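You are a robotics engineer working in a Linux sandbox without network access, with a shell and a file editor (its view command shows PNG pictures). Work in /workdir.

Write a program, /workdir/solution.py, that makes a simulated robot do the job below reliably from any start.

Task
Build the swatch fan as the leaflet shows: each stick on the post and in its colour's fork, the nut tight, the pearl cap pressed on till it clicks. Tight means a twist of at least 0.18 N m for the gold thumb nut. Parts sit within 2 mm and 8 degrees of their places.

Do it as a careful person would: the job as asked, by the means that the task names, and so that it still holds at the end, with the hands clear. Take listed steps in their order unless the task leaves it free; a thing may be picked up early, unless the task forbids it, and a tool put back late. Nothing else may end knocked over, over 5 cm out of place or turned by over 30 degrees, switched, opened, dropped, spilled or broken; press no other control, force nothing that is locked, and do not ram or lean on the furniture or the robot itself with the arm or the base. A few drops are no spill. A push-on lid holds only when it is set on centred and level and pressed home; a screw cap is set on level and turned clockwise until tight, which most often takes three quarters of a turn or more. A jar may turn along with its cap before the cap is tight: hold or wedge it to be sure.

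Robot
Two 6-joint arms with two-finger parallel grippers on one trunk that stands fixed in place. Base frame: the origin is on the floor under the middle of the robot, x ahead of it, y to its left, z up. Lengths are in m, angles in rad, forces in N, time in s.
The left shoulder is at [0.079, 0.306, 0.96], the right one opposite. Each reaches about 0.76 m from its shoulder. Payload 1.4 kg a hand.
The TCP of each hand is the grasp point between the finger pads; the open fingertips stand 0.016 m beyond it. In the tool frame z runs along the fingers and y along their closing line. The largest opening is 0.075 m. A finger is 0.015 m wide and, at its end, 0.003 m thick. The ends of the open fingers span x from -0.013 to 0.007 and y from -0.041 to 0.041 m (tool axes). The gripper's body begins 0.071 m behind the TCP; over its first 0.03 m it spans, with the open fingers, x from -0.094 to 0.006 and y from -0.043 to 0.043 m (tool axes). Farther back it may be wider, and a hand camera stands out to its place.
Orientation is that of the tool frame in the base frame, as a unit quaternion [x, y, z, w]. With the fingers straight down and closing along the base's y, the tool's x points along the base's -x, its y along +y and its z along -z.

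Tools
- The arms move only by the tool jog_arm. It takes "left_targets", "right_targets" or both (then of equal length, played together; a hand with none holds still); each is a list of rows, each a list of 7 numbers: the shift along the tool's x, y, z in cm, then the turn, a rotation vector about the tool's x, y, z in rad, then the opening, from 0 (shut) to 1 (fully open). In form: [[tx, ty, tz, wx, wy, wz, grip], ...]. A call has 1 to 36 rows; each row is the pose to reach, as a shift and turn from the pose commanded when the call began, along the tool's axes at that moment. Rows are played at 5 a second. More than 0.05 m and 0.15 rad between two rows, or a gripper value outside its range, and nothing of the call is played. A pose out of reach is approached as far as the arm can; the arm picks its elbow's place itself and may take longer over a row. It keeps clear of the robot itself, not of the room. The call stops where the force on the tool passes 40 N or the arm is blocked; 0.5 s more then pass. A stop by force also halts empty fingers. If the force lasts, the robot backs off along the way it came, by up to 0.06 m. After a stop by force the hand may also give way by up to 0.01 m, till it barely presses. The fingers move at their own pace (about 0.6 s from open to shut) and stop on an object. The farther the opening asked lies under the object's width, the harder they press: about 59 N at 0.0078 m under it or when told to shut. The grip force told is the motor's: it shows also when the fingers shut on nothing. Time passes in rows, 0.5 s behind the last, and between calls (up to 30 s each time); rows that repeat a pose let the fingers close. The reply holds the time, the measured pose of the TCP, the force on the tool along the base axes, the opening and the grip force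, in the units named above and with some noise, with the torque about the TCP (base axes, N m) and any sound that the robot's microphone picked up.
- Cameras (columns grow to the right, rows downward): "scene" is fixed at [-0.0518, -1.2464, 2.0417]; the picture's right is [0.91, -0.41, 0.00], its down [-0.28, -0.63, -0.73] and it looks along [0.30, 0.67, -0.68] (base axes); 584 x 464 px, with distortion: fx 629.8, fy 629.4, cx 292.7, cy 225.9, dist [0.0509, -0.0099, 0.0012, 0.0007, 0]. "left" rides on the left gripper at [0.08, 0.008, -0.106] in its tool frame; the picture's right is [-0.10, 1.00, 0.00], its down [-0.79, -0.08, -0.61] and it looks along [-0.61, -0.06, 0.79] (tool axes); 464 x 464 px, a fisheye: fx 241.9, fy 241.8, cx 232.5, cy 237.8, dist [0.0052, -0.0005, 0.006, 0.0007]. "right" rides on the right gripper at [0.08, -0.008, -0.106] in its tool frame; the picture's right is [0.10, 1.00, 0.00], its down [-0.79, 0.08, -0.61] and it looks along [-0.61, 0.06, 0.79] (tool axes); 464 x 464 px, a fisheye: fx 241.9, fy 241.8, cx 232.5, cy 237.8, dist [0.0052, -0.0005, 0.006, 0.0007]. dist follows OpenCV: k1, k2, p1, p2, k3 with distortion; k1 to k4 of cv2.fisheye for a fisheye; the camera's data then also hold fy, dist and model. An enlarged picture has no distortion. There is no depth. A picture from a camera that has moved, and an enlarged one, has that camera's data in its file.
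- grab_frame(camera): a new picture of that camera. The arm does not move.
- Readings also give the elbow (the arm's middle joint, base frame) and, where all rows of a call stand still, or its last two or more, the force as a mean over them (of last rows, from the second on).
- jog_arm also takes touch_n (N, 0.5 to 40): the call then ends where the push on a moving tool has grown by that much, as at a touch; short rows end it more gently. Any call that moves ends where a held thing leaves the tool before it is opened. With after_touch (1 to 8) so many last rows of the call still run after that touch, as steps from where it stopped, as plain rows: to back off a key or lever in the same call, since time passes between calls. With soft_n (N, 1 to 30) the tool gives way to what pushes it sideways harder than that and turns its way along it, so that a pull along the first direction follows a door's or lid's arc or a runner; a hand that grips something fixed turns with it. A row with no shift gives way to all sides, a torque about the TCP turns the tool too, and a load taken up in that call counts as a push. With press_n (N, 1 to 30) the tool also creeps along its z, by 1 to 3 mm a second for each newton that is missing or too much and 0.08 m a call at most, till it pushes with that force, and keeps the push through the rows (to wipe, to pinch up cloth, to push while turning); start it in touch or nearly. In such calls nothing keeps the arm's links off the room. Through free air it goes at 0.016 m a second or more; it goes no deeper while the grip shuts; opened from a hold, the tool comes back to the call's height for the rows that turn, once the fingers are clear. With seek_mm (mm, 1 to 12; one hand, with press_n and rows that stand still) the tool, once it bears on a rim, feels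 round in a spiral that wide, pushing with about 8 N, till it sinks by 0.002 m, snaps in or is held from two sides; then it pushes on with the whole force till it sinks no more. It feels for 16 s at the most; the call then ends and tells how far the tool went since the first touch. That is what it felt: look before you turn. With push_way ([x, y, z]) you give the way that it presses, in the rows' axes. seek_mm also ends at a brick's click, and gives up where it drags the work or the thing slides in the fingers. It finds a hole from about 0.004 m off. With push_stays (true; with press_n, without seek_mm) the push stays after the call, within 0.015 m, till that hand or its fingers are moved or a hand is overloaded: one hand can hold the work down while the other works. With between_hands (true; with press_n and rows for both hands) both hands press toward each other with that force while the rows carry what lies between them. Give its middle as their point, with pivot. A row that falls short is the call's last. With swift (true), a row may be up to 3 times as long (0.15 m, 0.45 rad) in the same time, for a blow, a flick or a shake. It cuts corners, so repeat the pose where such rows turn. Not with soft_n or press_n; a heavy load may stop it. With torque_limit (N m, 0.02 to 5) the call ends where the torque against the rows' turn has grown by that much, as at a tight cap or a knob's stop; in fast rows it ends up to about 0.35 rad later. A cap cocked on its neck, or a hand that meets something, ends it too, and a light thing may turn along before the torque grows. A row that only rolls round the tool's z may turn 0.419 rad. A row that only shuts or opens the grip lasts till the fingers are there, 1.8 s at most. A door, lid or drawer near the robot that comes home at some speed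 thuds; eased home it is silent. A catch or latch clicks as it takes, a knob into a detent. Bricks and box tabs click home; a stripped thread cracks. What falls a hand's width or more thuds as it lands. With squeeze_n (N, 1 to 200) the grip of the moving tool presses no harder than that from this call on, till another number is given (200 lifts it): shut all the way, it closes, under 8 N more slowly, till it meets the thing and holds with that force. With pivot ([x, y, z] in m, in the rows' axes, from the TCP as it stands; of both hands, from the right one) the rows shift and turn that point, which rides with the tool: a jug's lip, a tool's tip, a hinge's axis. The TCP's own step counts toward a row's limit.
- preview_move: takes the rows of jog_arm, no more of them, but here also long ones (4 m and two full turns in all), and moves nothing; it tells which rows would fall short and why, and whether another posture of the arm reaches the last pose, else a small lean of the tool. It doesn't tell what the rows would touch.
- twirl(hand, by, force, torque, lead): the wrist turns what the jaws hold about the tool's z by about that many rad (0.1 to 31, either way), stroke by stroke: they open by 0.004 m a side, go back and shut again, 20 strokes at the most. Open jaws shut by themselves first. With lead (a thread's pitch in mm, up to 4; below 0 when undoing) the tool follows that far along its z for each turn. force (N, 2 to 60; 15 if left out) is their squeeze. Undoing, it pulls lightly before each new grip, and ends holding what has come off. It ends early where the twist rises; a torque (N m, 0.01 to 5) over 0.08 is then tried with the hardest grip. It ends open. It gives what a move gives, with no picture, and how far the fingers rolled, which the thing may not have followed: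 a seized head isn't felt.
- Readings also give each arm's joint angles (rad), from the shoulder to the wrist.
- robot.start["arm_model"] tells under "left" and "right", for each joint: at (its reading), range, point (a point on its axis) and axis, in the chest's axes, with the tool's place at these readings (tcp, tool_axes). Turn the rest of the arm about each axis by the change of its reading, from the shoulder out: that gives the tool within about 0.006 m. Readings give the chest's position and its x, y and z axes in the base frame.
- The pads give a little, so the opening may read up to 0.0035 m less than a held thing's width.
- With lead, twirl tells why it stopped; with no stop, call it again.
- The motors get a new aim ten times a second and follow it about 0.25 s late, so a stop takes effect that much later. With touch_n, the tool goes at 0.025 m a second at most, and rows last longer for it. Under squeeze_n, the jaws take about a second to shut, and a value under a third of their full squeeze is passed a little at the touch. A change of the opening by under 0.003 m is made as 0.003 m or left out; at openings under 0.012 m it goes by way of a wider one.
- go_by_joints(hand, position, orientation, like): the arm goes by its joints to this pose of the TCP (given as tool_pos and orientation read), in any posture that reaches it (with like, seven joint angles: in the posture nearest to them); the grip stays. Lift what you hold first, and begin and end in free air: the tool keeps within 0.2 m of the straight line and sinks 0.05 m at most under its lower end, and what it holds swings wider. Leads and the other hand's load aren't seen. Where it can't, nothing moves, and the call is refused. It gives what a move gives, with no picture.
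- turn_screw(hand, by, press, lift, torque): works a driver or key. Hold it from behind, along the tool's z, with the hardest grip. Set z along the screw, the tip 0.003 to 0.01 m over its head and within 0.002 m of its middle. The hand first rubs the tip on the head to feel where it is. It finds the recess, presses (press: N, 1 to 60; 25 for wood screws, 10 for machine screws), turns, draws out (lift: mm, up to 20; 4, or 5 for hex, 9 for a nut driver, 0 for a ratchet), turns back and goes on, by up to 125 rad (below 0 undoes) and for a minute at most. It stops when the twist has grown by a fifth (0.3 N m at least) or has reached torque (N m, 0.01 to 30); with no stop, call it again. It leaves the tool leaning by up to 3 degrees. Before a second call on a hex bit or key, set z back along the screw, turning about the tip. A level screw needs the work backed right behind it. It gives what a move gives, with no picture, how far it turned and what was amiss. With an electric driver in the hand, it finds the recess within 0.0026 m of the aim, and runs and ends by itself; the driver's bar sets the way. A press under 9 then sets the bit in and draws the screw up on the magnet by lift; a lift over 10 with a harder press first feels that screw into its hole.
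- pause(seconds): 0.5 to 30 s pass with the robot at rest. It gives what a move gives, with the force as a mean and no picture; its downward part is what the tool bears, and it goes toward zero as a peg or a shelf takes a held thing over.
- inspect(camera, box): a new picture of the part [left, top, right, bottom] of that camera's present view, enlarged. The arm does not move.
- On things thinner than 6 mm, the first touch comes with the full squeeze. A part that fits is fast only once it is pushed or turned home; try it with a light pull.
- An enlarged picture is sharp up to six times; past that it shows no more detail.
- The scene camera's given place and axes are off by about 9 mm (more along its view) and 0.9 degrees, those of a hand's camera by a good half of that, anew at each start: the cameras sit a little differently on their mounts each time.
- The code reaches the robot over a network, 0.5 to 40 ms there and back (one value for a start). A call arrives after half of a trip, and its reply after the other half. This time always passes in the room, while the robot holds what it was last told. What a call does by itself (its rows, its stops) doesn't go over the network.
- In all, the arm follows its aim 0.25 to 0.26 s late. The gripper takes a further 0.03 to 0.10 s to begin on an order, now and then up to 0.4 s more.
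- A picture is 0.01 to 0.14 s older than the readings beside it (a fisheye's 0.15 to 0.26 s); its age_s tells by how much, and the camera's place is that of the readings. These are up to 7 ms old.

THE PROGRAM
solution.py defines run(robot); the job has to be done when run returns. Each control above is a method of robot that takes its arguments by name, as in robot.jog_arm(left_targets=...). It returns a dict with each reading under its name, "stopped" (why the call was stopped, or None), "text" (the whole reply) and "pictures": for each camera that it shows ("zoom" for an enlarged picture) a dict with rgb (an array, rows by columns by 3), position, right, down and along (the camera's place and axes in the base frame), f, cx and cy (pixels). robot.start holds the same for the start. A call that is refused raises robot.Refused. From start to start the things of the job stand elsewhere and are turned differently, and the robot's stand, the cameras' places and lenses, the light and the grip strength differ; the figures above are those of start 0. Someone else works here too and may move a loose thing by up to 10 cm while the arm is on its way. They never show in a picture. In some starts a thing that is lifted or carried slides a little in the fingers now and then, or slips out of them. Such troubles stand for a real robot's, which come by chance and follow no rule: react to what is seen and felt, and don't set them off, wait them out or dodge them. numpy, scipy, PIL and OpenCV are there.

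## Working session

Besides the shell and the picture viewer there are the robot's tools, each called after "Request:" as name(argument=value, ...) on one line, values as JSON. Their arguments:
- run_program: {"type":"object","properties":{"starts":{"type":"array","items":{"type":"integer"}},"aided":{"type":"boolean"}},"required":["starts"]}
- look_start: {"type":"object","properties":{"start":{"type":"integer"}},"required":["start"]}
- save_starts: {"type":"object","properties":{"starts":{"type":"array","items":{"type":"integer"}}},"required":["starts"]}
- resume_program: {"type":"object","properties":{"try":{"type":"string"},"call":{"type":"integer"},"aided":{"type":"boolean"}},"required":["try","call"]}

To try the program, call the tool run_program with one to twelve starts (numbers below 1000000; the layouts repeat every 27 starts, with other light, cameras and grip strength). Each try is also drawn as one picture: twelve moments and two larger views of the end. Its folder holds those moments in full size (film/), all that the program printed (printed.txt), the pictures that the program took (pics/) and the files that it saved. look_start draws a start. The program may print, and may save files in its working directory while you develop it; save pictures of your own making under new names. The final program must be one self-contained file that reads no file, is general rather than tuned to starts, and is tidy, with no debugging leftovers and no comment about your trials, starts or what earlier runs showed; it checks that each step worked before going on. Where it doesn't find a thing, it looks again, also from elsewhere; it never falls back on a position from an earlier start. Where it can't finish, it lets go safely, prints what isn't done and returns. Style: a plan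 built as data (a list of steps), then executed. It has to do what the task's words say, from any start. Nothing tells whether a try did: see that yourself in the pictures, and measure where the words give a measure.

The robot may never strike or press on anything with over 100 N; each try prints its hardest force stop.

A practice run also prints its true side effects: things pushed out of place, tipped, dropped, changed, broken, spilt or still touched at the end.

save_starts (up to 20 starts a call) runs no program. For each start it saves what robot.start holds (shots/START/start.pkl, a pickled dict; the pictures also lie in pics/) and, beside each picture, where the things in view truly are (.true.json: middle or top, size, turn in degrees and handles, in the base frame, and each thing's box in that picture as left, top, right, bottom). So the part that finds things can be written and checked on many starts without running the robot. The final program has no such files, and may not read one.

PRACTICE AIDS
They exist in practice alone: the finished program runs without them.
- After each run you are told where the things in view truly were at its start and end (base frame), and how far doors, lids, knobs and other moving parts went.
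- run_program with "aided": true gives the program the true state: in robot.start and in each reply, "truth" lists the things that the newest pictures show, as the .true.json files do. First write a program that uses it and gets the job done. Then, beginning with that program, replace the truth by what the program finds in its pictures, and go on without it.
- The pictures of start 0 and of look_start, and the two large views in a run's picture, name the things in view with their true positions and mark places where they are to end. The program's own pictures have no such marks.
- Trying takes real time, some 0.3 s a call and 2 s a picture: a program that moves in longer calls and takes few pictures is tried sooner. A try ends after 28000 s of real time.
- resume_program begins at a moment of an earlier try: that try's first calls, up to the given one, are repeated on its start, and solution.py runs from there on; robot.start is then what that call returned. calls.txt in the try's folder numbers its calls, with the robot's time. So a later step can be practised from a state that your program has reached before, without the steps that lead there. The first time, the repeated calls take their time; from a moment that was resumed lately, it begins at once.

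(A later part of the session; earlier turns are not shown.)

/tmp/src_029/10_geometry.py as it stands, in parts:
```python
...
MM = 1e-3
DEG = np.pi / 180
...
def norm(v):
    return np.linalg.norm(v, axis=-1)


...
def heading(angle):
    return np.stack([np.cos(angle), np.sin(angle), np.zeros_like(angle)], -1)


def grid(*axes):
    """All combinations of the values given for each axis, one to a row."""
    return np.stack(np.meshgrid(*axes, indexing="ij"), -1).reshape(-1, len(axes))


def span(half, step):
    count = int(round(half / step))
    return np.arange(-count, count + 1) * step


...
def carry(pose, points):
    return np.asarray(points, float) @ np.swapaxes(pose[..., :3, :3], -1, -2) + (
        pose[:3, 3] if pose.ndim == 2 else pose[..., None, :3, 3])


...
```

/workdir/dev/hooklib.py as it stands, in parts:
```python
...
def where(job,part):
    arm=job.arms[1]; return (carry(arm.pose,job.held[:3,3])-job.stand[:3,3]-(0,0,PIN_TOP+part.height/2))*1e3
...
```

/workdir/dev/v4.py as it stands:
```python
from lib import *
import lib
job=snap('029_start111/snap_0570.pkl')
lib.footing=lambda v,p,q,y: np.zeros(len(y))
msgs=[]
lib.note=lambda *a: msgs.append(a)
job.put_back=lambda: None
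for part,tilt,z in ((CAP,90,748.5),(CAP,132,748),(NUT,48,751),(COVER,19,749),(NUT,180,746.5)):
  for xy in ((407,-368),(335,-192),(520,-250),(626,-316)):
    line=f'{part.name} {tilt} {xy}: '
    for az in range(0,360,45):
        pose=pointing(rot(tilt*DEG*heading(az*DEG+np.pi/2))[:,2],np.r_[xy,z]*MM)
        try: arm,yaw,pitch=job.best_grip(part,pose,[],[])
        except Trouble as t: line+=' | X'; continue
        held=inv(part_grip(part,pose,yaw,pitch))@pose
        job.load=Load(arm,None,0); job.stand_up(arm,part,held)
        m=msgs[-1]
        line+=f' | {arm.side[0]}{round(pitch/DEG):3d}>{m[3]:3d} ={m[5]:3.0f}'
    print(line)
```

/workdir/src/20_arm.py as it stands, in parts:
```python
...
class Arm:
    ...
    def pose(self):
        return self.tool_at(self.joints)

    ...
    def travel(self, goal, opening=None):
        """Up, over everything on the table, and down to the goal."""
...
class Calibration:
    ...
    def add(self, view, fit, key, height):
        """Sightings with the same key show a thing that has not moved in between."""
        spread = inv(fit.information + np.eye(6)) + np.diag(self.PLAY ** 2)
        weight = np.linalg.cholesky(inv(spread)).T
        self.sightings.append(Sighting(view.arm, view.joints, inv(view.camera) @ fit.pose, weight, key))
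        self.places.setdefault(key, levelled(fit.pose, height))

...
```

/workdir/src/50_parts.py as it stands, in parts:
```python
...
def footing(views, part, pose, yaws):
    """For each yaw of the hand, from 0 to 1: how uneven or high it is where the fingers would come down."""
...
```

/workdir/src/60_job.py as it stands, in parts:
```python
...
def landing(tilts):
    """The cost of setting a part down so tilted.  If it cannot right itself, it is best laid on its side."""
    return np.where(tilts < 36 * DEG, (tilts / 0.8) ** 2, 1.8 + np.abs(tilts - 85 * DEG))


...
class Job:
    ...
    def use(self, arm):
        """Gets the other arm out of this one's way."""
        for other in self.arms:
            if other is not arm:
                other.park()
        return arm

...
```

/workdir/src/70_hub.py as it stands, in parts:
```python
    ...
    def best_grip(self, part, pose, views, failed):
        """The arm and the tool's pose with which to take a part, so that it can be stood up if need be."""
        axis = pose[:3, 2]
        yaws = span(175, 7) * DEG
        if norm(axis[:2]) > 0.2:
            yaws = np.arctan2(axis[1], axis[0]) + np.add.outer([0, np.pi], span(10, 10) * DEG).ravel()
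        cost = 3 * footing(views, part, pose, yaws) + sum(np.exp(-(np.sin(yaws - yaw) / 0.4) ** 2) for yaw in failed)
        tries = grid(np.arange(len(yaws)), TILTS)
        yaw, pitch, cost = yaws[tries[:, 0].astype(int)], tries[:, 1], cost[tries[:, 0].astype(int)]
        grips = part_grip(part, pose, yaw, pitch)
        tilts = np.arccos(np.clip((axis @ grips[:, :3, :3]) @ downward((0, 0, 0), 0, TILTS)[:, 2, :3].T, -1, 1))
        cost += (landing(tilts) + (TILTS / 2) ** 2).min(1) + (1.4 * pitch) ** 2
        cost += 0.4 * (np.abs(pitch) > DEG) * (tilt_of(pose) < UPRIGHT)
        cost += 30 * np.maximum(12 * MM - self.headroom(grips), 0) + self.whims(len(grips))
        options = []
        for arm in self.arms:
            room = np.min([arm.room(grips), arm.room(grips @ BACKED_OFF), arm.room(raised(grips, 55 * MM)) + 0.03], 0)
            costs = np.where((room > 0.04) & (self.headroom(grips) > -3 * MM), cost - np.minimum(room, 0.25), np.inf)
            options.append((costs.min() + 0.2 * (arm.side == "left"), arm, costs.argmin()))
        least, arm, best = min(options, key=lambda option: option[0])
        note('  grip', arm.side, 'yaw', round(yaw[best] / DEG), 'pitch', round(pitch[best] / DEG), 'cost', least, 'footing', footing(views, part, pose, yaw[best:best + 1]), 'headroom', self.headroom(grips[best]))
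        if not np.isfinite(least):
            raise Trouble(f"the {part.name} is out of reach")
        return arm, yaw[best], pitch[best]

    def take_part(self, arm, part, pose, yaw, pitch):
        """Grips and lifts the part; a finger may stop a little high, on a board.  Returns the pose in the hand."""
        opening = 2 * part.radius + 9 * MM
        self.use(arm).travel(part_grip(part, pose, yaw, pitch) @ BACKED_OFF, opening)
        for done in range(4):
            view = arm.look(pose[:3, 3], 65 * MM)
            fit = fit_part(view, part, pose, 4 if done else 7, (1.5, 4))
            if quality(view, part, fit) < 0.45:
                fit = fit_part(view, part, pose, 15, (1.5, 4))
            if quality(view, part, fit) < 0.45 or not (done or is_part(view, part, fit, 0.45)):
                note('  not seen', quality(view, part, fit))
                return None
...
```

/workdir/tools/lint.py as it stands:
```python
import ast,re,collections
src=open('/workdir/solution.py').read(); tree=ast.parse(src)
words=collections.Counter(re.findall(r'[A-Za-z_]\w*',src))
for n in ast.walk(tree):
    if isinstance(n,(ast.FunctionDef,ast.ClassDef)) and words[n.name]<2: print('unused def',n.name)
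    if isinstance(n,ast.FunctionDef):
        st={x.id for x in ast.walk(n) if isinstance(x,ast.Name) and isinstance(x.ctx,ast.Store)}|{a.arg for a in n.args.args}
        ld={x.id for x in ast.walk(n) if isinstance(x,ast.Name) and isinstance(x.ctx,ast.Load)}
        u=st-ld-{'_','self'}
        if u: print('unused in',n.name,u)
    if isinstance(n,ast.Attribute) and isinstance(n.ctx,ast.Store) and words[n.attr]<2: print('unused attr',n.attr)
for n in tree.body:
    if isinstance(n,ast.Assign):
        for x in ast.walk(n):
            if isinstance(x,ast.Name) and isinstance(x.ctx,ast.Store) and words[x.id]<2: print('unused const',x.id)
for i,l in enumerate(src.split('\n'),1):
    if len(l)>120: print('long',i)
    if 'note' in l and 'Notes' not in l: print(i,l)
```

```bash
cd /workdir; python3 - <<'E'
from tools.ed import sub
sub('60_job.py',[
("np.where(tilts < 36 * DEG, (tilts / 0.8) ** 2, 1.8 + np.abs(tilts - 85 * DEG))","np.where(tilts < 38 * DEG, (tilts / 0.8) ** 2, 1.8 + (2 * (tilts - 87 * DEG)) ** 2)"),
])
sub('70_hub.py',[
("""        axis = pose[:3, 2]
        yaws = span(175, 7) * DEG
        if norm(axis[:2]) > 0.2:
            yaws = np.arctan2(axis[1], axis[0]) + np.add.outer([0, np.pi], span(10, 10) * DEG).ravel()
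        cost = 3 * footing(views, part, pose, yaws) + sum(np.exp(-(np.sin(yaws - yaw) / 0.4) ** 2) for yaw in failed)
""","""        axis = pose[:3, 2]
        yaws, cost = span(175, 7) * DEG, 0
        if norm(axis[:2]) > 0.2:
            back, askew = grid([0, np.pi], span(50, 10) * DEG).T
            yaws, cost = np.arctan2(axis[1], axis[0]) + back + askew, (4 + 4 * np.abs(askew)) * (np.abs(askew) > 0.2)
        cost += 3 * footing(views, part, pose, yaws) + sum(np.exp(-(np.sin(yaws - yaw) / 0.4) ** 2) for yaw in failed)
"""),
("        opening = 2 * part.radius + 9 * MM\n        self.use(arm).travel(part_grip","        opening = np.ptp(carry(pose, part.hull) @ heading(yaw + np.pi / 2)) + 9 * MM\n        self.use(arm).travel(part_grip"),
('''"""The arm and the tool's pose with which to take a part, so that it can be stood up if need be."""''','''"""The arm and the hand's yaw and pitch with which to take a part, so that it can be stood up if need be."""'''),
])
E
tools/build.sh final; python3 tools/lint.py; tools/build.sh; cd dev; export OMP_NUM_THREADS=1 OPENBLAS_NUM_THREADS=1; sed -i 's/,(COVER,19,749)//' v4.py; timeout 550 python v4.py;  timeout 400 python smoke2.py 029_start129 2>&1 | grep -i -A8 "error\|traceback" | head -30
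```

```text
2178 solution.py
2267 solution.py
pearl cap 90 (407, -368):  | r-15> 45 = 30 | r-20> 45 = 25 | r-20> 45 = 25 | r 25>-30 = 35 | r 25>-30 = 35 | r-20> 45 = 27 | r-20> 45 = 25 | r-20> 45 = 25
pearl cap 90 (335, -192):  | r-20> 45 = 25 | r-20> 45 = 25 | r-20> 45 = 25 | r-20> 45 = 25 | r  0> -5 = 85 | r 25>-30 = 35 | r-20> 45 = 25 | r-20> 45 = 25
pearl cap 90 (520, -250):  | r  5> 10 = 85 | r  0>  5 = 85 | r-20> 45 = 25 | r-20> 45 = 27 | r 25>-30 = 35 | r 25>-30 = 35 | r-20> 45 = 25 | r-10> 45 = 36
pearl cap 90 (626, -316):  | r 25> 25 = 90 | r-15>-15 = 90 | r-25> 45 = 28 | r 30>-30 = 30 | r 30>-30 = 30 | r-20> 45 = 27 | r-25> 45 = 36 | r 25> 25 = 90
pearl cap 132 (407, -368):  | r -5> 40 = 87 | r -5> 40 = 87 | r -5> 40 = 87 | r 10>-30 = 92 | r 10>-30 = 92 | r -5> 40 = 87 | r -5> 40 = 87 | r -5> 40 = 87
pearl cap 132 (335, -192):  | r -5> 40 = 87 | r -5> 40 = 87 | r -5> 40 = 87 | r -5> 40 = 87 | r 10>-30 = 92 | r 10>-30 = 92 | r -5> 40 = 87 | r -5> 40 = 87
pearl cap 132 (520, -250):  | r  0> 40 = 92 | r  0> 40 = 92 | r -5> 40 = 87 | r 10>-30 = 92 | r 10>-30 = 92 | r 10>-30 = 92 | r -5> 40 = 87 | r -5> 40 = 87
pearl cap 132 (626, -316):  | r 20> 45 =107 | r 25> 45 =112 | r-25> 20 = 89 | r 25>-15 = 92 | r 25>-15 = 92 | r-15> 30 = 87 | r-15> 30 = 91 | r 25> 45 =112
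thumb nut 48 (407, -368):  | r -5> 35 =  8 | r -5> 35 =  8 | r -5> 35 =  8 | r 10>-30 =  8 | r 10>-30 =  8 | r 10>-30 =  8 | r -5> 35 =  8 | r -5> 35 =  8
thumb nut 48 (335, -192):  | r -5> 35 =  8 | r -5> 35 =  8 | r -5> 35 =  8 | r -5> 35 =  8 | r 10>-30 =  8 | r 10>-30 =  8 | r -5> 35 =  8 | r -5> 35 =  8
thumb nut 48 (520, -250):  | r  5> 40 = 13 | r  0> 40 =  8 | r -5> 35 =  8 | r 10>-30 =  8 | r 10>-30 =  8 | r 10>-30 =  8 | r -5> 35 =  8 | r  0> 40 =  8
thumb nut 48 (626, -316):  | r 25> 45 = 28 | r-15>-30 = 33 | r-25> 20 = 15 | r 25>-15 = 11 | r 25>-15 =  8 | r-15> 30 =  8 | r-15> 25 = 22 | r 25> 45 = 28
thumb nut 180 (407, -368):  | r-30> 45 =105 | r-30> 45 =105 | r-30> 45 =105 | r-30> 45 =105 | r-30> 45 =105 | r-30> 45 =105 | r-30> 45 =105 | r-30> 45 =105
thumb nut 180 (335, -192):  | r-30> 45 =105 | r-30> 45 =105 | r-30> 45 =105 | r-30> 45 =105 | r-30> 45 =105 | r-30> 45 =105 | r-30> 45 =105 | r-30> 45 =105
thumb nut 180 (520, -250):  | r-30> 45 =105 | r-30> 45 =105 | r-30> 45 =105 | r-30> 45 =105 | r-30> 45 =105 | r-30> 45 =105 | r-30> 45 =105 | r-30> 45 =105
thumb nut 180 (626, -316):  | r-30> 45 =105 | r-30> 45 =105 | r-30> 45 =105 | r-30> 45 =105 | r-30> 45 =105 | r-30> 45 =105 | r-30> 45 =105 | r-30> 45 =105
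```

```bash
cd /workdir; ls; wc -l solution.py src/*.py; cat tools/build.sh
```

```text
__pycache__
dev
m.png
m1.png
pics
runs
shots
solution.py
src
start0
tools
  2267 solution.py
   168 src/10_geometry.py
   277 src/20_arm.py
   275 src/30_vision.py
   340 src/40_models.py
   157 src/50_parts.py
   471 src/60_job.py
   469 src/70_hub.py
    53 src/80_plan.py
    57 src/90_dev.py
  4534 total
#!/bin/bash
cd /workdir
if [ "$1" = final ]; then cat src/[1-8]*.py | grep -v '^ *note(' > solution.py; else cat src/[1-9]*.py > solution.py; fi
python3 -m py_compile solution.py && wc -l solution.py
```

Request:
run_program(starts=[135,138,140,143,145,146,147,148,149,151,155,156], aided=true)

```text
start 135: the program ran to its end; ended at 1069 s after 604 calls; force stops 0; side effects: none; picture: runs/030_start135/film.png
truly, at the start (base frame, m): swatch fan stand middle [0.516, -0.105, 0.778], turned 12.0 degrees; red swatch stick middle [0.53, 0.141, 0.762], turned -84.0 degrees; orange swatch stick middle [0.55, -0.352, 0.762], turned -88.0 degrees; yellow swatch stick middle [0.522, 0.221, 0.762], turned -84.0 degrees; green swatch stick middle [0.549, -0.312, 0.762], turned -88.0 degrees; teal swatch stick middle [0.534, 0.102, 0.762], turned -84.0 degrees; blue swatch stick middle [0.553, -0.432, 0.762], turned -88.0 degrees; purple swatch stick middle [0.518, 0.261, 0.762], turned -84.0 degrees; pink swatch stick middle [0.552, -0.392, 0.762], turned -88.0 degrees; white swatch stick middle [0.548, -0.272, 0.762], turned -88.0 degrees; black swatch stick middle [0.526, 0.181, 0.762], turned -84.0 degrees; hub cover middle [0.543, -0.4, 0.752], turned 86.0 degrees; gold thumb nut middle [0.445, -0.337, 0.754], turned 62.0 degrees; pearl cap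 middle [0.457, -0.415, 0.757], turned -88.0 degrees; door lever middle [0.089, 0.572, 1.021], turned to -0.0 degrees (shut 0.0, open 40.0); stick board middle [0.534, 0.182, 0.75], turned -84.0 degrees
truly, at the end (base frame, m): swatch fan stand middle [0.406, -0.039, 0.778], turned -76.0 degrees; red swatch stick middle [0.384, 0.013, 0.764], turned 23.0 degrees; orange swatch stick middle [0.405, 0.018, 0.766], turned 1.0 degrees; yellow swatch stick middle [0.426, 0.015, 0.768], turned -21.0 degrees; green swatch stick middle [0.445, 0.003, 0.77], turned -43.0 degrees; teal swatch stick middle [0.458, -0.014, 0.772], turned -65.0 degrees; blue swatch stick middle [0.463, -0.036, 0.774], turned -87.0 degrees; purple swatch stick middle [0.461, -0.057, 0.776], turned -109.0 degrees; pink swatch stick middle [0.45, -0.076, 0.778], turned -131.0 degrees; white swatch stick middle [0.433, -0.09, 0.78], turned -153.0 degrees; black swatch stick middle [0.412, -0.096, 0.782], turned -175.0 degrees; hub cover middle [0.406, -0.04, 0.788], turned 102.0 degrees; gold thumb nut middle [0.406, -0.039, 0.798], turned -150.0 degrees; pearl cap middle [0.406, -0.039, 0.816], turned 32.0 degrees; door lever middle [0.089, 0.572, 1.021], turned to -0.0 degrees (shut 0.0, open 40.0); nut and stick board middle [0.533, -0.353, 0.75], turned -88.0 degrees
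truly, parts that move: door lever turns from 0 (shut) to 40 (open) degrees: -0 at the start, -0 to -0 on the way, -0 at the end

start 138: the program ran to its end; ended at 1244 s after 712 calls; force stops 0; side effects: none; picture: runs/030_start138/film.png
truly, at the start (base frame, m): swatch fan stand middle [0.523, 0.097, 0.778], turned 108.0 degrees; red swatch stick middle [0.557, 0.313, 0.762], turned -96.0 degrees; orange swatch stick middle [0.578, -0.228, 0.762], turned -108.0 degrees; yellow swatch stick middle [0.566, 0.393, 0.762], turned -96.0 degrees; green swatch stick middle [0.59, -0.19, 0.762], turned -108.0 degrees; teal swatch stick middle [0.553, 0.273, 0.762], turned -96.0 degrees; blue swatch stick middle [0.553, -0.305, 0.762], turned -108.0 degrees; purple swatch stick middle [0.57, 0.432, 0.762], turned -96.0 degrees; pink swatch stick middle [0.566, -0.267, 0.762], turned -108.0 degrees; white swatch stick middle [0.602, -0.152, 0.762], turned -108.0 degrees; black swatch stick middle [0.562, 0.353, 0.762], turned -96.0 degrees; hub cover middle [0.669, -0.293, 0.744], turned -121.0 degrees; gold thumb nut middle [0.46, -0.267, 0.754], turned 43.0 degrees; pearl cap middle [0.519, -0.095, 0.748], turned -18.0 degrees; stick board middle [0.57, 0.352, 0.75], turned -96.0 degrees
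truly, at the end (base frame, m): swatch fan stand middle [0.457, 0.037, 0.778], turned -10.0 degrees; red swatch stick middle [0.4, 0.038, 0.764], turned 89.0 degrees; orange swatch stick middle [0.404, 0.059, 0.766], turned 67.0 degrees; yellow swatch stick middle [0.416, 0.077, 0.768], turned 45.0 degrees; green swatch stick middle [0.434, 0.089, 0.77], turned 23.0 degrees; teal swatch stick middle [0.456, 0.094, 0.772], turned 1.0 degrees; blue swatch stick middle [0.478, 0.09, 0.774], turned -21.0 degrees; purple swatch stick middle [0.496, 0.079, 0.776], turned -43.0 degrees; pink swatch stick middle [0.509, 0.061, 0.778], turned -65.0 degrees; white swatch stick middle [0.514, 0.04, 0.78], turned -87.0 degrees; black swatch stick middle [0.512, 0.018, 0.782], turned -109.0 degrees; hub cover middle [0.453, 0.104, 0.776], turned 152.0 degrees; gold thumb nut middle [0.46, -0.267, 0.754], turned 43.0 degrees; pearl cap middle [0.519, -0.095, 0.748], turned -18.0 degrees; stick board middle [0.57, 0.352, 0.75], turned -96.0 degrees; nut and stick board middle [0.561, -0.223, 0.75], turned -108.0 degrees
truly, parts that move: door lever turns from 0 (shut) to 40 (open) degrees: -0 at the start, -0 to -0 on the way, -0 at the end
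TROUBLE the hub cover is not down on the post
TROUBLE it cannot be made out how the hub cover lies
TROUBLE it cannot be made out how the hub cover lies
TROUBLE it cannot be made out how the hub cover lies
TROUBLE it cannot be made out how the hub cover lies
Could not put on the hub cover: it cannot be made out how the hub cover lies. Not done: put on the hub cover; put on the thumb nut; tighten the thumb nut; press on the pearl cap.

start 140: the program ran to its end; ended at 1440 s after 821 calls; force stops 0; side effects: none; picture: runs/030_start140/film.png
truly, at the start (base frame, m): swatch fan stand middle [0.557, 0.024, 0.778], turned -81.0 degrees; red swatch stick middle [0.53, 0.231, 0.762], turned -75.0 degrees; orange swatch stick middle [0.573, -0.273, 0.762], turned -92.0 degrees; yellow swatch stick middle [0.509, 0.309, 0.762], turned -75.0 degrees; green swatch stick middle [0.574, -0.233, 0.762], turned -92.0 degrees; teal swatch stick middle [0.54, 0.193, 0.762], turned -75.0 degrees; blue swatch stick middle [0.57, -0.353, 0.762], turned -92.0 degrees; purple swatch stick middle [0.498, 0.347, 0.762], turned -75.0 degrees; pink swatch stick middle [0.572, -0.313, 0.762], turned -92.0 degrees; white swatch stick middle [0.576, -0.193, 0.762], turned -92.0 degrees; black swatch stick middle [0.519, 0.27, 0.762], turned -75.0 degrees; hub cover middle [0.498, -0.161, 0.749], turned 39.0 degrees; gold thumb nut middle [0.452, -0.23, 0.751], turned -24.0 degrees; pearl cap middle [0.464, -0.3, 0.757], turned 161.0 degrees; door lever middle [0.139, 0.672, 1.021], turned to -0.0 degrees (shut 0.0, open 40.0); stick board middle [0.527, 0.272, 0.75], turned -75.0 degrees
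truly, at the end (base frame, m): swatch fan stand middle [0.452, -0.028, 0.778], turned -77.0 degrees; red swatch stick middle [0.43, 0.025, 0.764], turned 22.0 degrees; orange swatch stick middle [0.452, 0.029, 0.766], turned 0.0 degrees; yellow swatch stick middle [0.473, 0.025, 0.768], turned -22.0 degrees; green swatch stick middle [0.492, 0.013, 0.77], turned -44.0 degrees; teal swatch stick middle [0.504, -0.005, 0.772], turned -66.0 degrees; blue swatch stick middle [0.509, -0.026, 0.774], turned -88.0 degrees; purple swatch stick middle [0.505, -0.048, 0.776], turned -110.0 degrees; pink swatch stick middle [0.494, -0.067, 0.778], turned -132.0 degrees; white swatch stick middle [0.477, -0.079, 0.78], turned -153.0 degrees; black swatch stick middle [0.456, -0.085, 0.782], turned -176.0 degrees; hub cover middle [0.451, -0.029, 0.788], turned 3.0 degrees; gold thumb nut middle [0.452, -0.028, 0.798], turned -60.0 degrees; pearl cap middle [0.452, -0.028, 0.816], turned 111.0 degrees; door lever middle [0.139, 0.672, 1.021], turned to -0.0 degrees (shut 0.0, open 40.0); stick board middle [0.527, 0.272, 0.75], turned -75.0 degrees
truly, parts that move: door lever turns from 0 (shut) to 40 (open) degrees: -0 at the start, -0 to -0 on the way, -0 at the end

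start 143: the program ran to its end; ended at 1166 s after 641 calls; force stops 0; side effects: none; picture: runs/030_start143/film.png
truly, at the start (base frame, m): swatch fan stand middle [0.491, 0.092, 0.778], turned -25.0 degrees; red swatch stick middle [0.5, 0.306, 0.762], turned -91.0 degrees; orange swatch stick middle [0.532, -0.196, 0.762], turned -89.0 degrees; yellow swatch stick middle [0.502, 0.386, 0.762], turned -91.0 degrees; green swatch stick middle [0.531, -0.156, 0.762], turned -89.0 degrees; teal swatch stick middle [0.499, 0.266, 0.762], turned -91.0 degrees; blue swatch stick middle [0.534, -0.276, 0.762], turned -89.0 degrees; purple swatch stick middle [0.503, 0.426, 0.762], turned -91.0 degrees; pink swatch stick middle [0.533, -0.236, 0.762], turned -89.0 degrees; white swatch stick middle [0.531, -0.116, 0.762], turned -89.0 degrees; black swatch stick middle [0.501, 0.346, 0.762], turned -91.0 degrees; hub cover middle [0.547, -0.304, 0.749], turned -140.0 degrees; gold thumb nut middle [0.437, -0.197, 0.754], turned -89.0 degrees; pearl cap middle [0.415, -0.161, 0.757], turned 156.0 degrees; stick board middle [0.509, 0.346, 0.75], turned -91.0 degrees; black powder jar middle [0.596, -0.44, 0.761], turned -90.0 degrees
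truly, at the end (base frame, m): swatch fan stand middle [0.41, 0.022, 0.778], turned -69.0 degrees; red swatch stick middle [0.38, 0.071, 0.764], turned 30.0 degrees; orange swatch stick middle [0.401, 0.079, 0.766], turned 8.0 degrees; yellow swatch stick middle [0.423, 0.078, 0.768], turned -14.0 degrees; green swatch stick middle [0.443, 0.069, 0.77], turned -36.0 degrees; teal swatch stick middle [0.458, 0.052, 0.772], turned -58.0 degrees; blue swatch stick middle [0.466, 0.032, 0.774], turned -80.0 degrees; purple swatch stick middle [0.466, 0.01, 0.776], turned -102.0 degrees; pink swatch stick middle [0.457, -0.01, 0.778], turned -124.0 degrees; white swatch stick middle [0.441, -0.026, 0.78], turned -146.0 degrees; black swatch stick middle [0.422, -0.034, 0.782], turned -168.0 degrees; hub cover middle [0.409, 0.022, 0.788], turned -173.0 degrees; gold thumb nut middle [0.41, 0.022, 0.798], turned -82.0 degrees; pearl cap middle [0.41, 0.022, 0.816], turned 35.0 degrees; stick board middle [0.509, 0.346, 0.75], turned -91.0 degrees; black powder jar middle [0.596, -0.44, 0.761], turned -90.0 degrees
truly, parts that move: door lever turns from 0 (shut) to 40 (open) degrees: -0 at the start, -0 to -0 on the way, -0 at the end

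start 145: the program ran to its end; ended at 1276 s after 692 calls; force stops 1, the hardest at 40 N; side effects: none; picture: runs/030_start145/film.png
truly, at the start (base frame, m): swatch fan stand middle [0.474, 0.132, 0.778], turned -12.0 degrees; red swatch stick middle [0.479, 0.368, 0.762], turned -106.0 degrees; orange swatch stick middle [0.478, -0.145, 0.762], turned -90.0 degrees; yellow swatch stick middle [0.5, 0.445, 0.762], turned -106.0 degrees; green swatch stick middle [0.478, -0.105, 0.762], turned -90.0 degrees; teal swatch stick middle [0.468, 0.33, 0.762], turned -106.0 degrees; blue swatch stick middle [0.478, -0.225, 0.762], turned -90.0 degrees; purple swatch stick middle [0.511, 0.484, 0.762], turned -106.0 degrees; pink swatch stick middle [0.478, -0.185, 0.762], turned -90.0 degrees; white swatch stick middle [0.478, -0.065, 0.762], turned -90.0 degrees; black swatch stick middle [0.49, 0.407, 0.762], turned -106.0 degrees; hub cover middle [0.469, -0.134, 0.752], turned -38.0 degrees; gold thumb nut middle [0.352, -0.126, 0.75], turned 101.0 degrees; pearl cap middle [0.332, -0.194, 0.748], turned -111.0 degrees; purple powder jar middle [0.546, -0.455, 0.761], turned -90.0 degrees; black powder jar middle [0.546, -0.39, 0.761], turned -90.0 degrees
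truly, at the end (base frame, m): swatch fan stand middle [0.381, 0.084, 0.778], turned -15.0 degrees; red swatch stick middle [0.324, 0.09, 0.764], turned 84.0 degrees; orange swatch stick middle [0.33, 0.111, 0.766], turned 62.0 degrees; yellow swatch stick middle [0.344, 0.128, 0.768], turned 40.0 degrees; green swatch stick middle [0.363, 0.139, 0.77], turned 18.0 degrees; teal swatch stick middle [0.385, 0.141, 0.772], turned -4.0 degrees; blue swatch stick middle [0.406, 0.135, 0.774], turned -26.0 degrees; purple swatch stick middle [0.424, 0.122, 0.776], turned -48.0 degrees; pink swatch stick middle [0.435, 0.103, 0.778], turned -70.0 degrees; white swatch stick middle [0.439, 0.082, 0.78], turned -92.0 degrees; black swatch stick middle [0.434, 0.06, 0.782], turned -114.0 degrees; hub cover middle [0.38, 0.084, 0.788], turned -81.0 degrees; gold thumb nut middle [0.381, 0.084, 0.798], turned 125.0 degrees; pearl cap middle [0.381, 0.084, 0.816], turned -57.0 degrees; stick board middle [0.497, 0.405, 0.75], turned -106.0 degrees; black powder jar middle [0.546, -0.39, 0.761], turned -90.0 degrees
TROUBLE the right arm was stopped: stopped in row 5 (right hand): the force on the tool passed its limit at 40 N (the readings are from after the stop); the commanded pose is now the measured one

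start 146: the program ran to its end; ended at 1001 s after 567 calls; force stops 0; side effects: none; picture: runs/030_start146/film.png
truly, at the start (base frame, m): swatch fan stand middle [0.463, 0.03, 0.778], turned -176.0 degrees; red swatch stick middle [0.461, 0.274, 0.762], turned -90.0 degrees; orange swatch stick middle [0.46, -0.225, 0.762], turned -74.0 degrees; yellow swatch stick middle [0.461, 0.354, 0.762], turned -90.0 degrees; green swatch stick middle [0.449, -0.186, 0.762], turned -74.0 degrees; teal swatch stick middle [0.462, 0.234, 0.762], turned -90.0 degrees; blue swatch stick middle [0.482, -0.302, 0.762], turned -74.0 degrees; purple swatch stick middle [0.461, 0.394, 0.762], turned -90.0 degrees; pink swatch stick middle [0.471, -0.263, 0.762], turned -74.0 degrees; white swatch stick middle [0.439, -0.148, 0.762], turned -74.0 degrees; black swatch stick middle [0.461, 0.314, 0.762], turned -90.0 degrees; hub cover middle [0.406, -0.347, 0.751], turned -108.0 degrees; gold thumb nut middle [0.369, -0.25, 0.754], turned -74.0 degrees; pearl cap middle [0.383, -0.294, 0.757], turned 98.0 degrees; nut and stick board middle [0.444, -0.229, 0.75], turned -74.0 degrees; stick board middle [0.469, 0.314, 0.75], turned -90.0 degrees
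truly, at the end (base frame, m): swatch fan stand middle [0.386, 0.002, 0.778], turned -70.0 degrees; red swatch stick middle [0.358, 0.052, 0.764], turned 29.0 degrees; orange swatch stick middle [0.379, 0.059, 0.766], turned 7.0 degrees; yellow swatch stick middle [0.401, 0.057, 0.768], turned -15.0 degrees; green swatch stick middle [0.421, 0.047, 0.77], turned -37.0 degrees; teal swatch stick middle [0.435, 0.032, 0.772], turned -59.0 degrees; blue swatch stick middle [0.443, 0.011, 0.774], turned -81.0 degrees; purple swatch stick middle [0.443, -0.011, 0.776], turned -103.0 degrees; pink swatch stick middle [0.434, -0.031, 0.778], turned -125.0 degrees; white swatch stick middle [0.417, -0.046, 0.78], turned -147.0 degrees; black swatch stick middle [0.398, -0.054, 0.782], turned -169.0 degrees; hub cover middle [0.387, 0.002, 0.788], turned -95.0 degrees; gold thumb nut middle [0.386, 0.002, 0.798], turned -53.0 degrees; pearl cap middle [0.386, 0.002, 0.816], turned -127.0 degrees; stick board middle [0.469, 0.314, 0.75], turned -90.0 degrees; nut and stick board middle [0.444, -0.229, 0.75], turned -74.0 degrees
truly, parts that move: door lever turns from 0 (shut) to 40 (open) degrees: -0 at the start, -0 to -0 on the way, -0 at the end

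start 147: the program ran to its end; ended at 1134 s after 637 calls; force stops 0; side effects: none; picture: runs/030_start147/film.png
truly, at the start (base frame, m): swatch fan stand middle [0.449, 0.112, 0.778], turned 84.0 degrees; red swatch stick middle [0.422, 0.315, 0.762], turned -102.0 degrees; orange swatch stick middle [0.48, -0.177, 0.762], turned -87.0 degrees; yellow swatch stick middle [0.439, 0.394, 0.762], turned -102.0 degrees; green swatch stick middle [0.478, -0.137, 0.762], turned -87.0 degrees; teal swatch stick middle [0.414, 0.276, 0.762], turned -102.0 degrees; blue swatch stick middle [0.485, -0.257, 0.762], turned -87.0 degrees; purple swatch stick middle [0.447, 0.433, 0.762], turned -102.0 degrees; pink swatch stick middle [0.482, -0.217, 0.762], turned -87.0 degrees; white swatch stick middle [0.475, -0.097, 0.762], turned -87.0 degrees; black swatch stick middle [0.43, 0.355, 0.762], turned -102.0 degrees; hub cover middle [0.415, -0.097, 0.752], turned -110.0 degrees; gold thumb nut middle [0.361, -0.248, 0.751], turned 125.0 degrees; pearl cap middle [0.362, -0.303, 0.749], turned 178.0 degrees; black powder jar middle [0.546, -0.44, 0.761], turned -90.0 degrees; purple powder jar middle [0.546, -0.505, 0.761], turned -90.0 degrees
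truly, at the end (base frame, m): swatch fan stand middle [0.385, 0.055, 0.778], turned -58.0 degrees; red swatch stick middle [0.347, 0.099, 0.764], turned 41.0 degrees; orange swatch stick middle [0.366, 0.109, 0.766], turned 19.0 degrees; yellow swatch stick middle [0.387, 0.113, 0.768], turned -2.0 degrees; green swatch stick middle [0.408, 0.107, 0.77], turned -24.0 degrees; teal swatch stick middle [0.426, 0.095, 0.772], turned -46.0 degrees; blue swatch stick middle [0.438, 0.077, 0.774], turned -68.0 degrees; purple swatch stick middle [0.442, 0.055, 0.776], turned -90.0 degrees; pink swatch stick middle [0.437, 0.034, 0.778], turned -112.0 degrees; white swatch stick middle [0.425, 0.016, 0.78], turned -134.0 degrees; black swatch stick middle [0.407, 0.003, 0.782], turned -156.0 degrees; hub cover middle [0.385, 0.055, 0.788], turned -130.0 degrees; gold thumb nut middle [0.385, 0.055, 0.798], turned 119.0 degrees; pearl cap middle [0.385, 0.055, 0.816], turned -30.0 degrees; stick board middle [0.438, 0.353, 0.75], turned -102.0 degrees; black powder jar middle [0.546, -0.44, 0.761], turned -90.0 degrees

start 148: the program ran to its end; ended at 1060 s after 586 calls; force stops 0; side effects: none; picture: runs/030_start148/film.png
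truly, at the start (base frame, m): swatch fan stand middle [0.465, 0.058, 0.778], turned -146.0 degrees; red swatch stick middle [0.467, 0.287, 0.762], turned -82.0 degrees; orange swatch stick middle [0.478, -0.195, 0.762], turned -90.0 degrees; yellow swatch stick middle [0.457, 0.366, 0.762], turned -82.0 degrees; green swatch stick middle [0.478, -0.155, 0.762], turned -90.0 degrees; teal swatch stick middle [0.473, 0.247, 0.762], turned -82.0 degrees; blue swatch stick middle [0.478, -0.275, 0.762], turned -90.0 degrees; purple swatch stick middle [0.451, 0.406, 0.762], turned -82.0 degrees; pink swatch stick middle [0.478, -0.235, 0.762], turned -90.0 degrees; white swatch stick middle [0.478, -0.115, 0.762], turned -90.0 degrees; black swatch stick middle [0.462, 0.326, 0.762], turned -82.0 degrees; hub cover middle [0.395, -0.303, 0.749], turned -142.0 degrees; gold thumb nut middle [0.371, -0.204, 0.754], turned -126.0 degrees; pearl cap middle [0.383, -0.255, 0.757], turned -90.0 degrees; stick board middle [0.47, 0.327, 0.75], turned -82.0 degrees; black powder jar middle [0.546, -0.44, 0.761], turned -90.0 degrees
truly, at the end (base frame, m): swatch fan stand middle [0.396, 0.034, 0.778], turned -62.0 degrees; red swatch stick middle [0.362, 0.08, 0.764], turned 37.0 degrees; orange swatch stick middle [0.381, 0.089, 0.766], turned 15.0 degrees; yellow swatch stick middle [0.404, 0.091, 0.768], turned -7.0 degrees; green swatch stick middle [0.425, 0.084, 0.77], turned -29.0 degrees; teal swatch stick middle [0.441, 0.071, 0.772], turned -51.0 degrees; blue swatch stick middle [0.451, 0.051, 0.774], turned -73.0 degrees; purple swatch stick middle [0.454, 0.029, 0.776], turned -95.0 degrees; pink swatch stick middle [0.447, 0.008, 0.778], turned -117.0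 degrees; white swatch stick middle [0.433, -0.009, 0.78], turned -139.0 degrees; black swatch stick middle [0.415, -0.02, 0.782], turned -161.0 degrees; hub cover middle [0.396, 0.034, 0.788], turned -165.0 degrees; gold thumb nut middle [0.396, 0.034, 0.798], turned -144.0 degrees; pearl cap middle [0.396, 0.034, 0.816], turned 33.0 degrees; stick board middle [0.47, 0.327, 0.75], turned -82.0 degrees; black powder jar middle [0.546, -0.44, 0.761], turned -90.0 degrees

start 149: the program ran to its end; ended at 1189 s after 673 calls; force stops 0; side effects: none; picture: runs/030_start149/film.png
truly, at the start (base frame, m): swatch fan stand middle [0.533, 0.024, 0.778], turned 10.0 degrees; red swatch stick middle [0.517, 0.271, 0.762], turned -58.0 degrees; orange swatch stick middle [0.528, -0.245, 0.762], turned -90.0 degrees; yellow swatch stick middle [0.475, 0.339, 0.762], turned -58.0 degrees; green swatch stick middle [0.528, -0.205, 0.762], turned -90.0 degrees; teal swatch stick middle [0.538, 0.237, 0.762], turned -58.0 degrees; blue swatch stick middle [0.528, -0.325, 0.762], turned -90.0 degrees; purple swatch stick middle [0.454, 0.373, 0.762], turned -58.0 degrees; pink swatch stick middle [0.528, -0.285, 0.762], turned -90.0 degrees; white swatch stick middle [0.528, -0.165, 0.762], turned -90.0 degrees; black swatch stick middle [0.496, 0.305, 0.762], turned -58.0 degrees; hub cover middle [0.516, -0.159, 0.752], turned 153.0 degrees; gold thumb nut middle [0.418, -0.257, 0.754], turned -124.0 degrees; pearl cap middle [0.625, -0.316, 0.748], turned 131.0 degrees; door lever middle [0.089, 0.672, 1.021], turned to -0.0 degrees (shut 0.0, open 40.0); stick board middle [0.503, 0.309, 0.75], turned -58.0 degrees
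truly, at the end (base frame, m): swatch fan stand middle [0.407, 0.007, 0.778], turned -68.0 degrees; red swatch stick middle [0.378, 0.056, 0.764], turned 31.0 degrees; orange swatch stick middle [0.398, 0.064, 0.766], turned 9.0 degrees; yellow swatch stick middle [0.42, 0.063, 0.768], turned -13.0 degrees; green swatch stick middle [0.44, 0.054, 0.77], turned -35.0 degrees; teal swatch stick middle [0.455, 0.039, 0.772], turned -57.0 degrees; blue swatch stick middle [0.464, 0.018, 0.774], turned -79.0 degrees; purple swatch stick middle [0.464, -0.004, 0.776], turned -101.0 degrees; pink swatch stick middle [0.456, -0.024, 0.778], turned -123.0 degrees; white swatch stick middle [0.441, -0.039, 0.78], turned -145.0 degrees; black swatch stick middle [0.421, -0.049, 0.782], turned -167.0 degrees; hub cover middle [0.408, 0.007, 0.788], turned -168.0 degrees; gold thumb nut middle [0.407, 0.007, 0.798], turned 36.0 degrees; pearl cap middle [0.407, 0.007, 0.816], turned 73.0 degrees; stick board middle [0.503, 0.309, 0.75], turned -58.0 degrees; door lever middle [0.089, 0.672, 1.021], turned to -0.0 degrees (shut 0.0, open 40.0)
truly, parts that move: door lever turns from 0 (shut) to 40 (open) degrees: -0 at the start, -0 to -0 on the way, -0 at the end

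start 151: the program ran to its end; ended at 1020 s after 573 calls; force stops 0; side effects: none; picture: runs/030_start151/film.png
truly, at the start (base frame, m): swatch fan stand middle [0.46, 0.03, 0.778], turned -91.0 degrees; red swatch stick middle [0.482, 0.218, 0.762], turned -92.0 degrees; orange swatch stick middle [0.479, -0.297, 0.762], turned -82.0 degrees; yellow swatch stick middle [0.486, 0.298, 0.762], turned -92.0 degrees; green swatch stick middle [0.474, -0.258, 0.762], turned -82.0 degrees; teal swatch stick middle [0.481, 0.178, 0.762], turned -92.0 degrees; blue swatch stick middle [0.49, -0.377, 0.762], turned -82.0 degrees; purple swatch stick middle [0.487, 0.338, 0.762], turned -92.0 degrees; pink swatch stick middle [0.485, -0.337, 0.762], turned -82.0 degrees; white swatch stick middle [0.469, -0.218, 0.762], turned -82.0 degrees; black swatch stick middle [0.484, 0.258, 0.762], turned -92.0 degrees; hub cover middle [0.393, -0.199, 0.749], turned -17.0 degrees; gold thumb nut middle [0.385, -0.31, 0.754], turned -82.0 degrees; pearl cap middle [0.385, -0.352, 0.757], turned 20.0 degrees; stick board middle [0.492, 0.257, 0.75], turned -92.0 degrees; nut and stick board middle [0.462, -0.3, 0.75], turned -82.0 degrees
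truly, at the end (base frame, m): swatch fan stand middle [0.382, 0.002, 0.778], turned -76.0 degrees; red swatch stick middle [0.36, 0.054, 0.764], turned 23.0 degrees; orange swatch stick middle [0.381, 0.059, 0.766], turned 1.0 degrees; yellow swatch stick middle [0.403, 0.055, 0.768], turned -21.0 degrees; green swatch stick middle [0.421, 0.044, 0.77], turned -43.0 degrees; teal swatch stick middle [0.434, 0.026, 0.772], turned -65.0 degrees; blue swatch stick middle [0.44, 0.005, 0.774], turned -86.0 degrees; purple swatch stick middle [0.437, -0.017, 0.776], turned -109.0 degrees; pink swatch stick middle [0.426, -0.035, 0.778], turned -131.0 degrees; white swatch stick middle [0.409, -0.049, 0.78], turned -152.0 degrees; black swatch stick middle [0.388, -0.056, 0.782], turned -174.0 degrees; hub cover middle [0.382, 0.001, 0.788], turned -132.0 degrees; gold thumb nut middle [0.382, 0.002, 0.798], turned -46.0 degrees; pearl cap middle [0.382, 0.002, 0.816], turned 50.0 degrees; nut and stick board middle [0.463, -0.3, 0.75], turned -82.0 degrees; black powder jar middle [0.546, -0.54, 0.761], turned -90.0 degrees
truly, parts that move: door lever turns from 0 (shut) to 40 (open) degrees: -0 at the start, -0 to -0 on the way, -0 at the end

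start 155: the program ran to its end; ended at 1168 s after 642 calls; force stops 0; side effects: none; picture: runs/030_start155/film.png
truly, at the start (base frame, m): swatch fan stand middle [0.487, -0.065, 0.778], turned -34.0 degrees; red swatch stick middle [0.469, 0.164, 0.762], turned -82.0 degrees; orange swatch stick middle [0.582, -0.375, 0.762], turned -126.0 degrees; yellow swatch stick middle [0.457, 0.243, 0.762], turned -82.0 degrees; green swatch stick middle [0.606, -0.343, 0.762], turned -126.0 degrees; teal swatch stick middle [0.475, 0.125, 0.762], turned -82.0 degrees; blue swatch stick middle [0.535, -0.439, 0.762], turned -126.0 degrees; purple swatch stick middle [0.451, 0.283, 0.762], turned -82.0 degrees; pink swatch stick middle [0.559, -0.407, 0.762], turned -126.0 degrees; white swatch stick middle [0.63, -0.31, 0.762], turned -126.0 degrees; black swatch stick middle [0.463, 0.204, 0.762], turned -82.0 degrees; hub cover middle [0.538, -0.241, 0.752], turned -92.0 degrees; gold thumb nut middle [0.506, -0.318, 0.754], turned -126.0 degrees; pearl cap middle [0.417, -0.333, 0.748], turned 0.0 degrees; stick board middle [0.471, 0.205, 0.75], turned -82.0 degrees; black powder jar middle [0.596, -0.59, 0.761], turned -90.0 degrees
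truly, at the end (base frame, m): swatch fan stand middle [0.398, -0.025, 0.778], turned -73.0 degrees; red swatch stick middle [0.373, 0.026, 0.764], turned 26.0 degrees; orange swatch stick middle [0.393, 0.032, 0.766], turned 4.0 degrees; yellow swatch stick middle [0.416, 0.029, 0.768], turned -18.0 degrees; green swatch stick middle [0.435, 0.019, 0.77], turned -40.0 degrees; teal swatch stick middle [0.449, 0.002, 0.772], turned -62.0 degrees; blue swatch stick middle [0.455, -0.019, 0.774], turned -84.0 degrees; purple swatch stick middle [0.453, -0.041, 0.776], turned -106.0 degrees; pink swatch stick middle [0.443, -0.06, 0.778], turned -127.0 degrees; white swatch stick middle [0.427, -0.075, 0.78], turned -149.0 degrees; black swatch stick middle [0.406, -0.082, 0.782], turned -172.0 degrees; hub cover middle [0.398, -0.025, 0.788], turned -101.0 degrees; gold thumb nut middle [0.398, -0.025, 0.798], turned 10.0 degrees; pearl cap middle [0.398, -0.025, 0.816], turned 26.0 degrees; nut and stick board middle [0.569, -0.365, 0.75], turned -126.0 degrees; stick board middle [0.471, 0.205, 0.75], turned -82.0 degrees
truly, parts that move: door lever turns from 0 (shut) to 40 (open) degrees: -0 at the start, -0 to -0 on the way, -0 at the end

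start 156: the program ran to its end; ended at 1127 s after 630 calls; force stops 0; side effects: none; picture: runs/030_start156/film.png
truly, at the start (base frame, m): swatch fan stand middle [0.42, -0.083, 0.778], turned -173.0 degrees; red swatch stick middle [0.423, 0.148, 0.762], turned -84.0 degrees; orange swatch stick middle [0.478, -0.345, 0.762], turned -90.0 degrees; yellow swatch stick middle [0.415, 0.228, 0.762], turned -84.0 degrees; green swatch stick middle [0.478, -0.305, 0.762], turned -90.0 degrees; teal swatch stick middle [0.428, 0.108, 0.762], turned -84.0 degrees; blue swatch stick middle [0.478, -0.425, 0.762], turned -90.0 degrees; purple swatch stick middle [0.41, 0.267, 0.762], turned -84.0 degrees; pink swatch stick middle [0.478, -0.385, 0.762], turned -90.0 degrees; white swatch stick middle [0.478, -0.265, 0.762], turned -90.0 degrees; black swatch stick middle [0.419, 0.188, 0.762], turned -84.0 degrees; hub cover middle [0.549, -0.429, 0.752], turned 132.0 degrees; gold thumb nut middle [0.355, -0.341, 0.751], turned 16.0 degrees; pearl cap middle [0.364, -0.428, 0.757], turned -3.0 degrees; stick board middle [0.427, 0.189, 0.75], turned -84.0 degrees; nut and stick board middle [0.461, -0.345, 0.75], turned -90.0 degrees
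truly, at the end (base frame, m): swatch fan stand middle [0.387, -0.052, 0.778], turned -80.0 degrees; red swatch stick middle [0.368, 0.002, 0.764], turned 19.0 degrees; orange swatch stick middle [0.39, 0.005, 0.766], turned -3.0 degrees; yellow swatch stick middle [0.412, -0.001, 0.768], turned -25.0 degrees; green swatch stick middle [0.429, -0.014, 0.77], turned -47.0 degrees; teal swatch stick middle [0.441, -0.032, 0.772], turned -69.0 degrees; blue swatch stick middle [0.444, -0.054, 0.774], turned -91.0 degrees; purple swatch stick middle [0.44, -0.076, 0.776], turned -113.0 degrees; pink swatch stick middle [0.427, -0.093, 0.778], turned -136.0 degrees; white swatch stick middle [0.409, -0.105, 0.78], turned -157.0 degrees; black swatch stick middle [0.388, -0.11, 0.782], turned -179.0 degrees; hub cover middle [0.388, -0.052, 0.788], turned -65.0 degrees; gold thumb nut middle [0.387, -0.052, 0.798], turned -17.0 degrees; pearl cap middle [0.387, -0.052, 0.816], turned -57.0 degrees; nut and stick board middle [0.461, -0.345, 0.75], turned -90.0 degrees; stick board middle [0.427, 0.189, 0.75], turned -84.0 degrees
truly, parts that move: door lever turns from 0 (shut) to 40 (open) degrees: -0 at the start, -0 to -0 on the way, -0 at the end
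```

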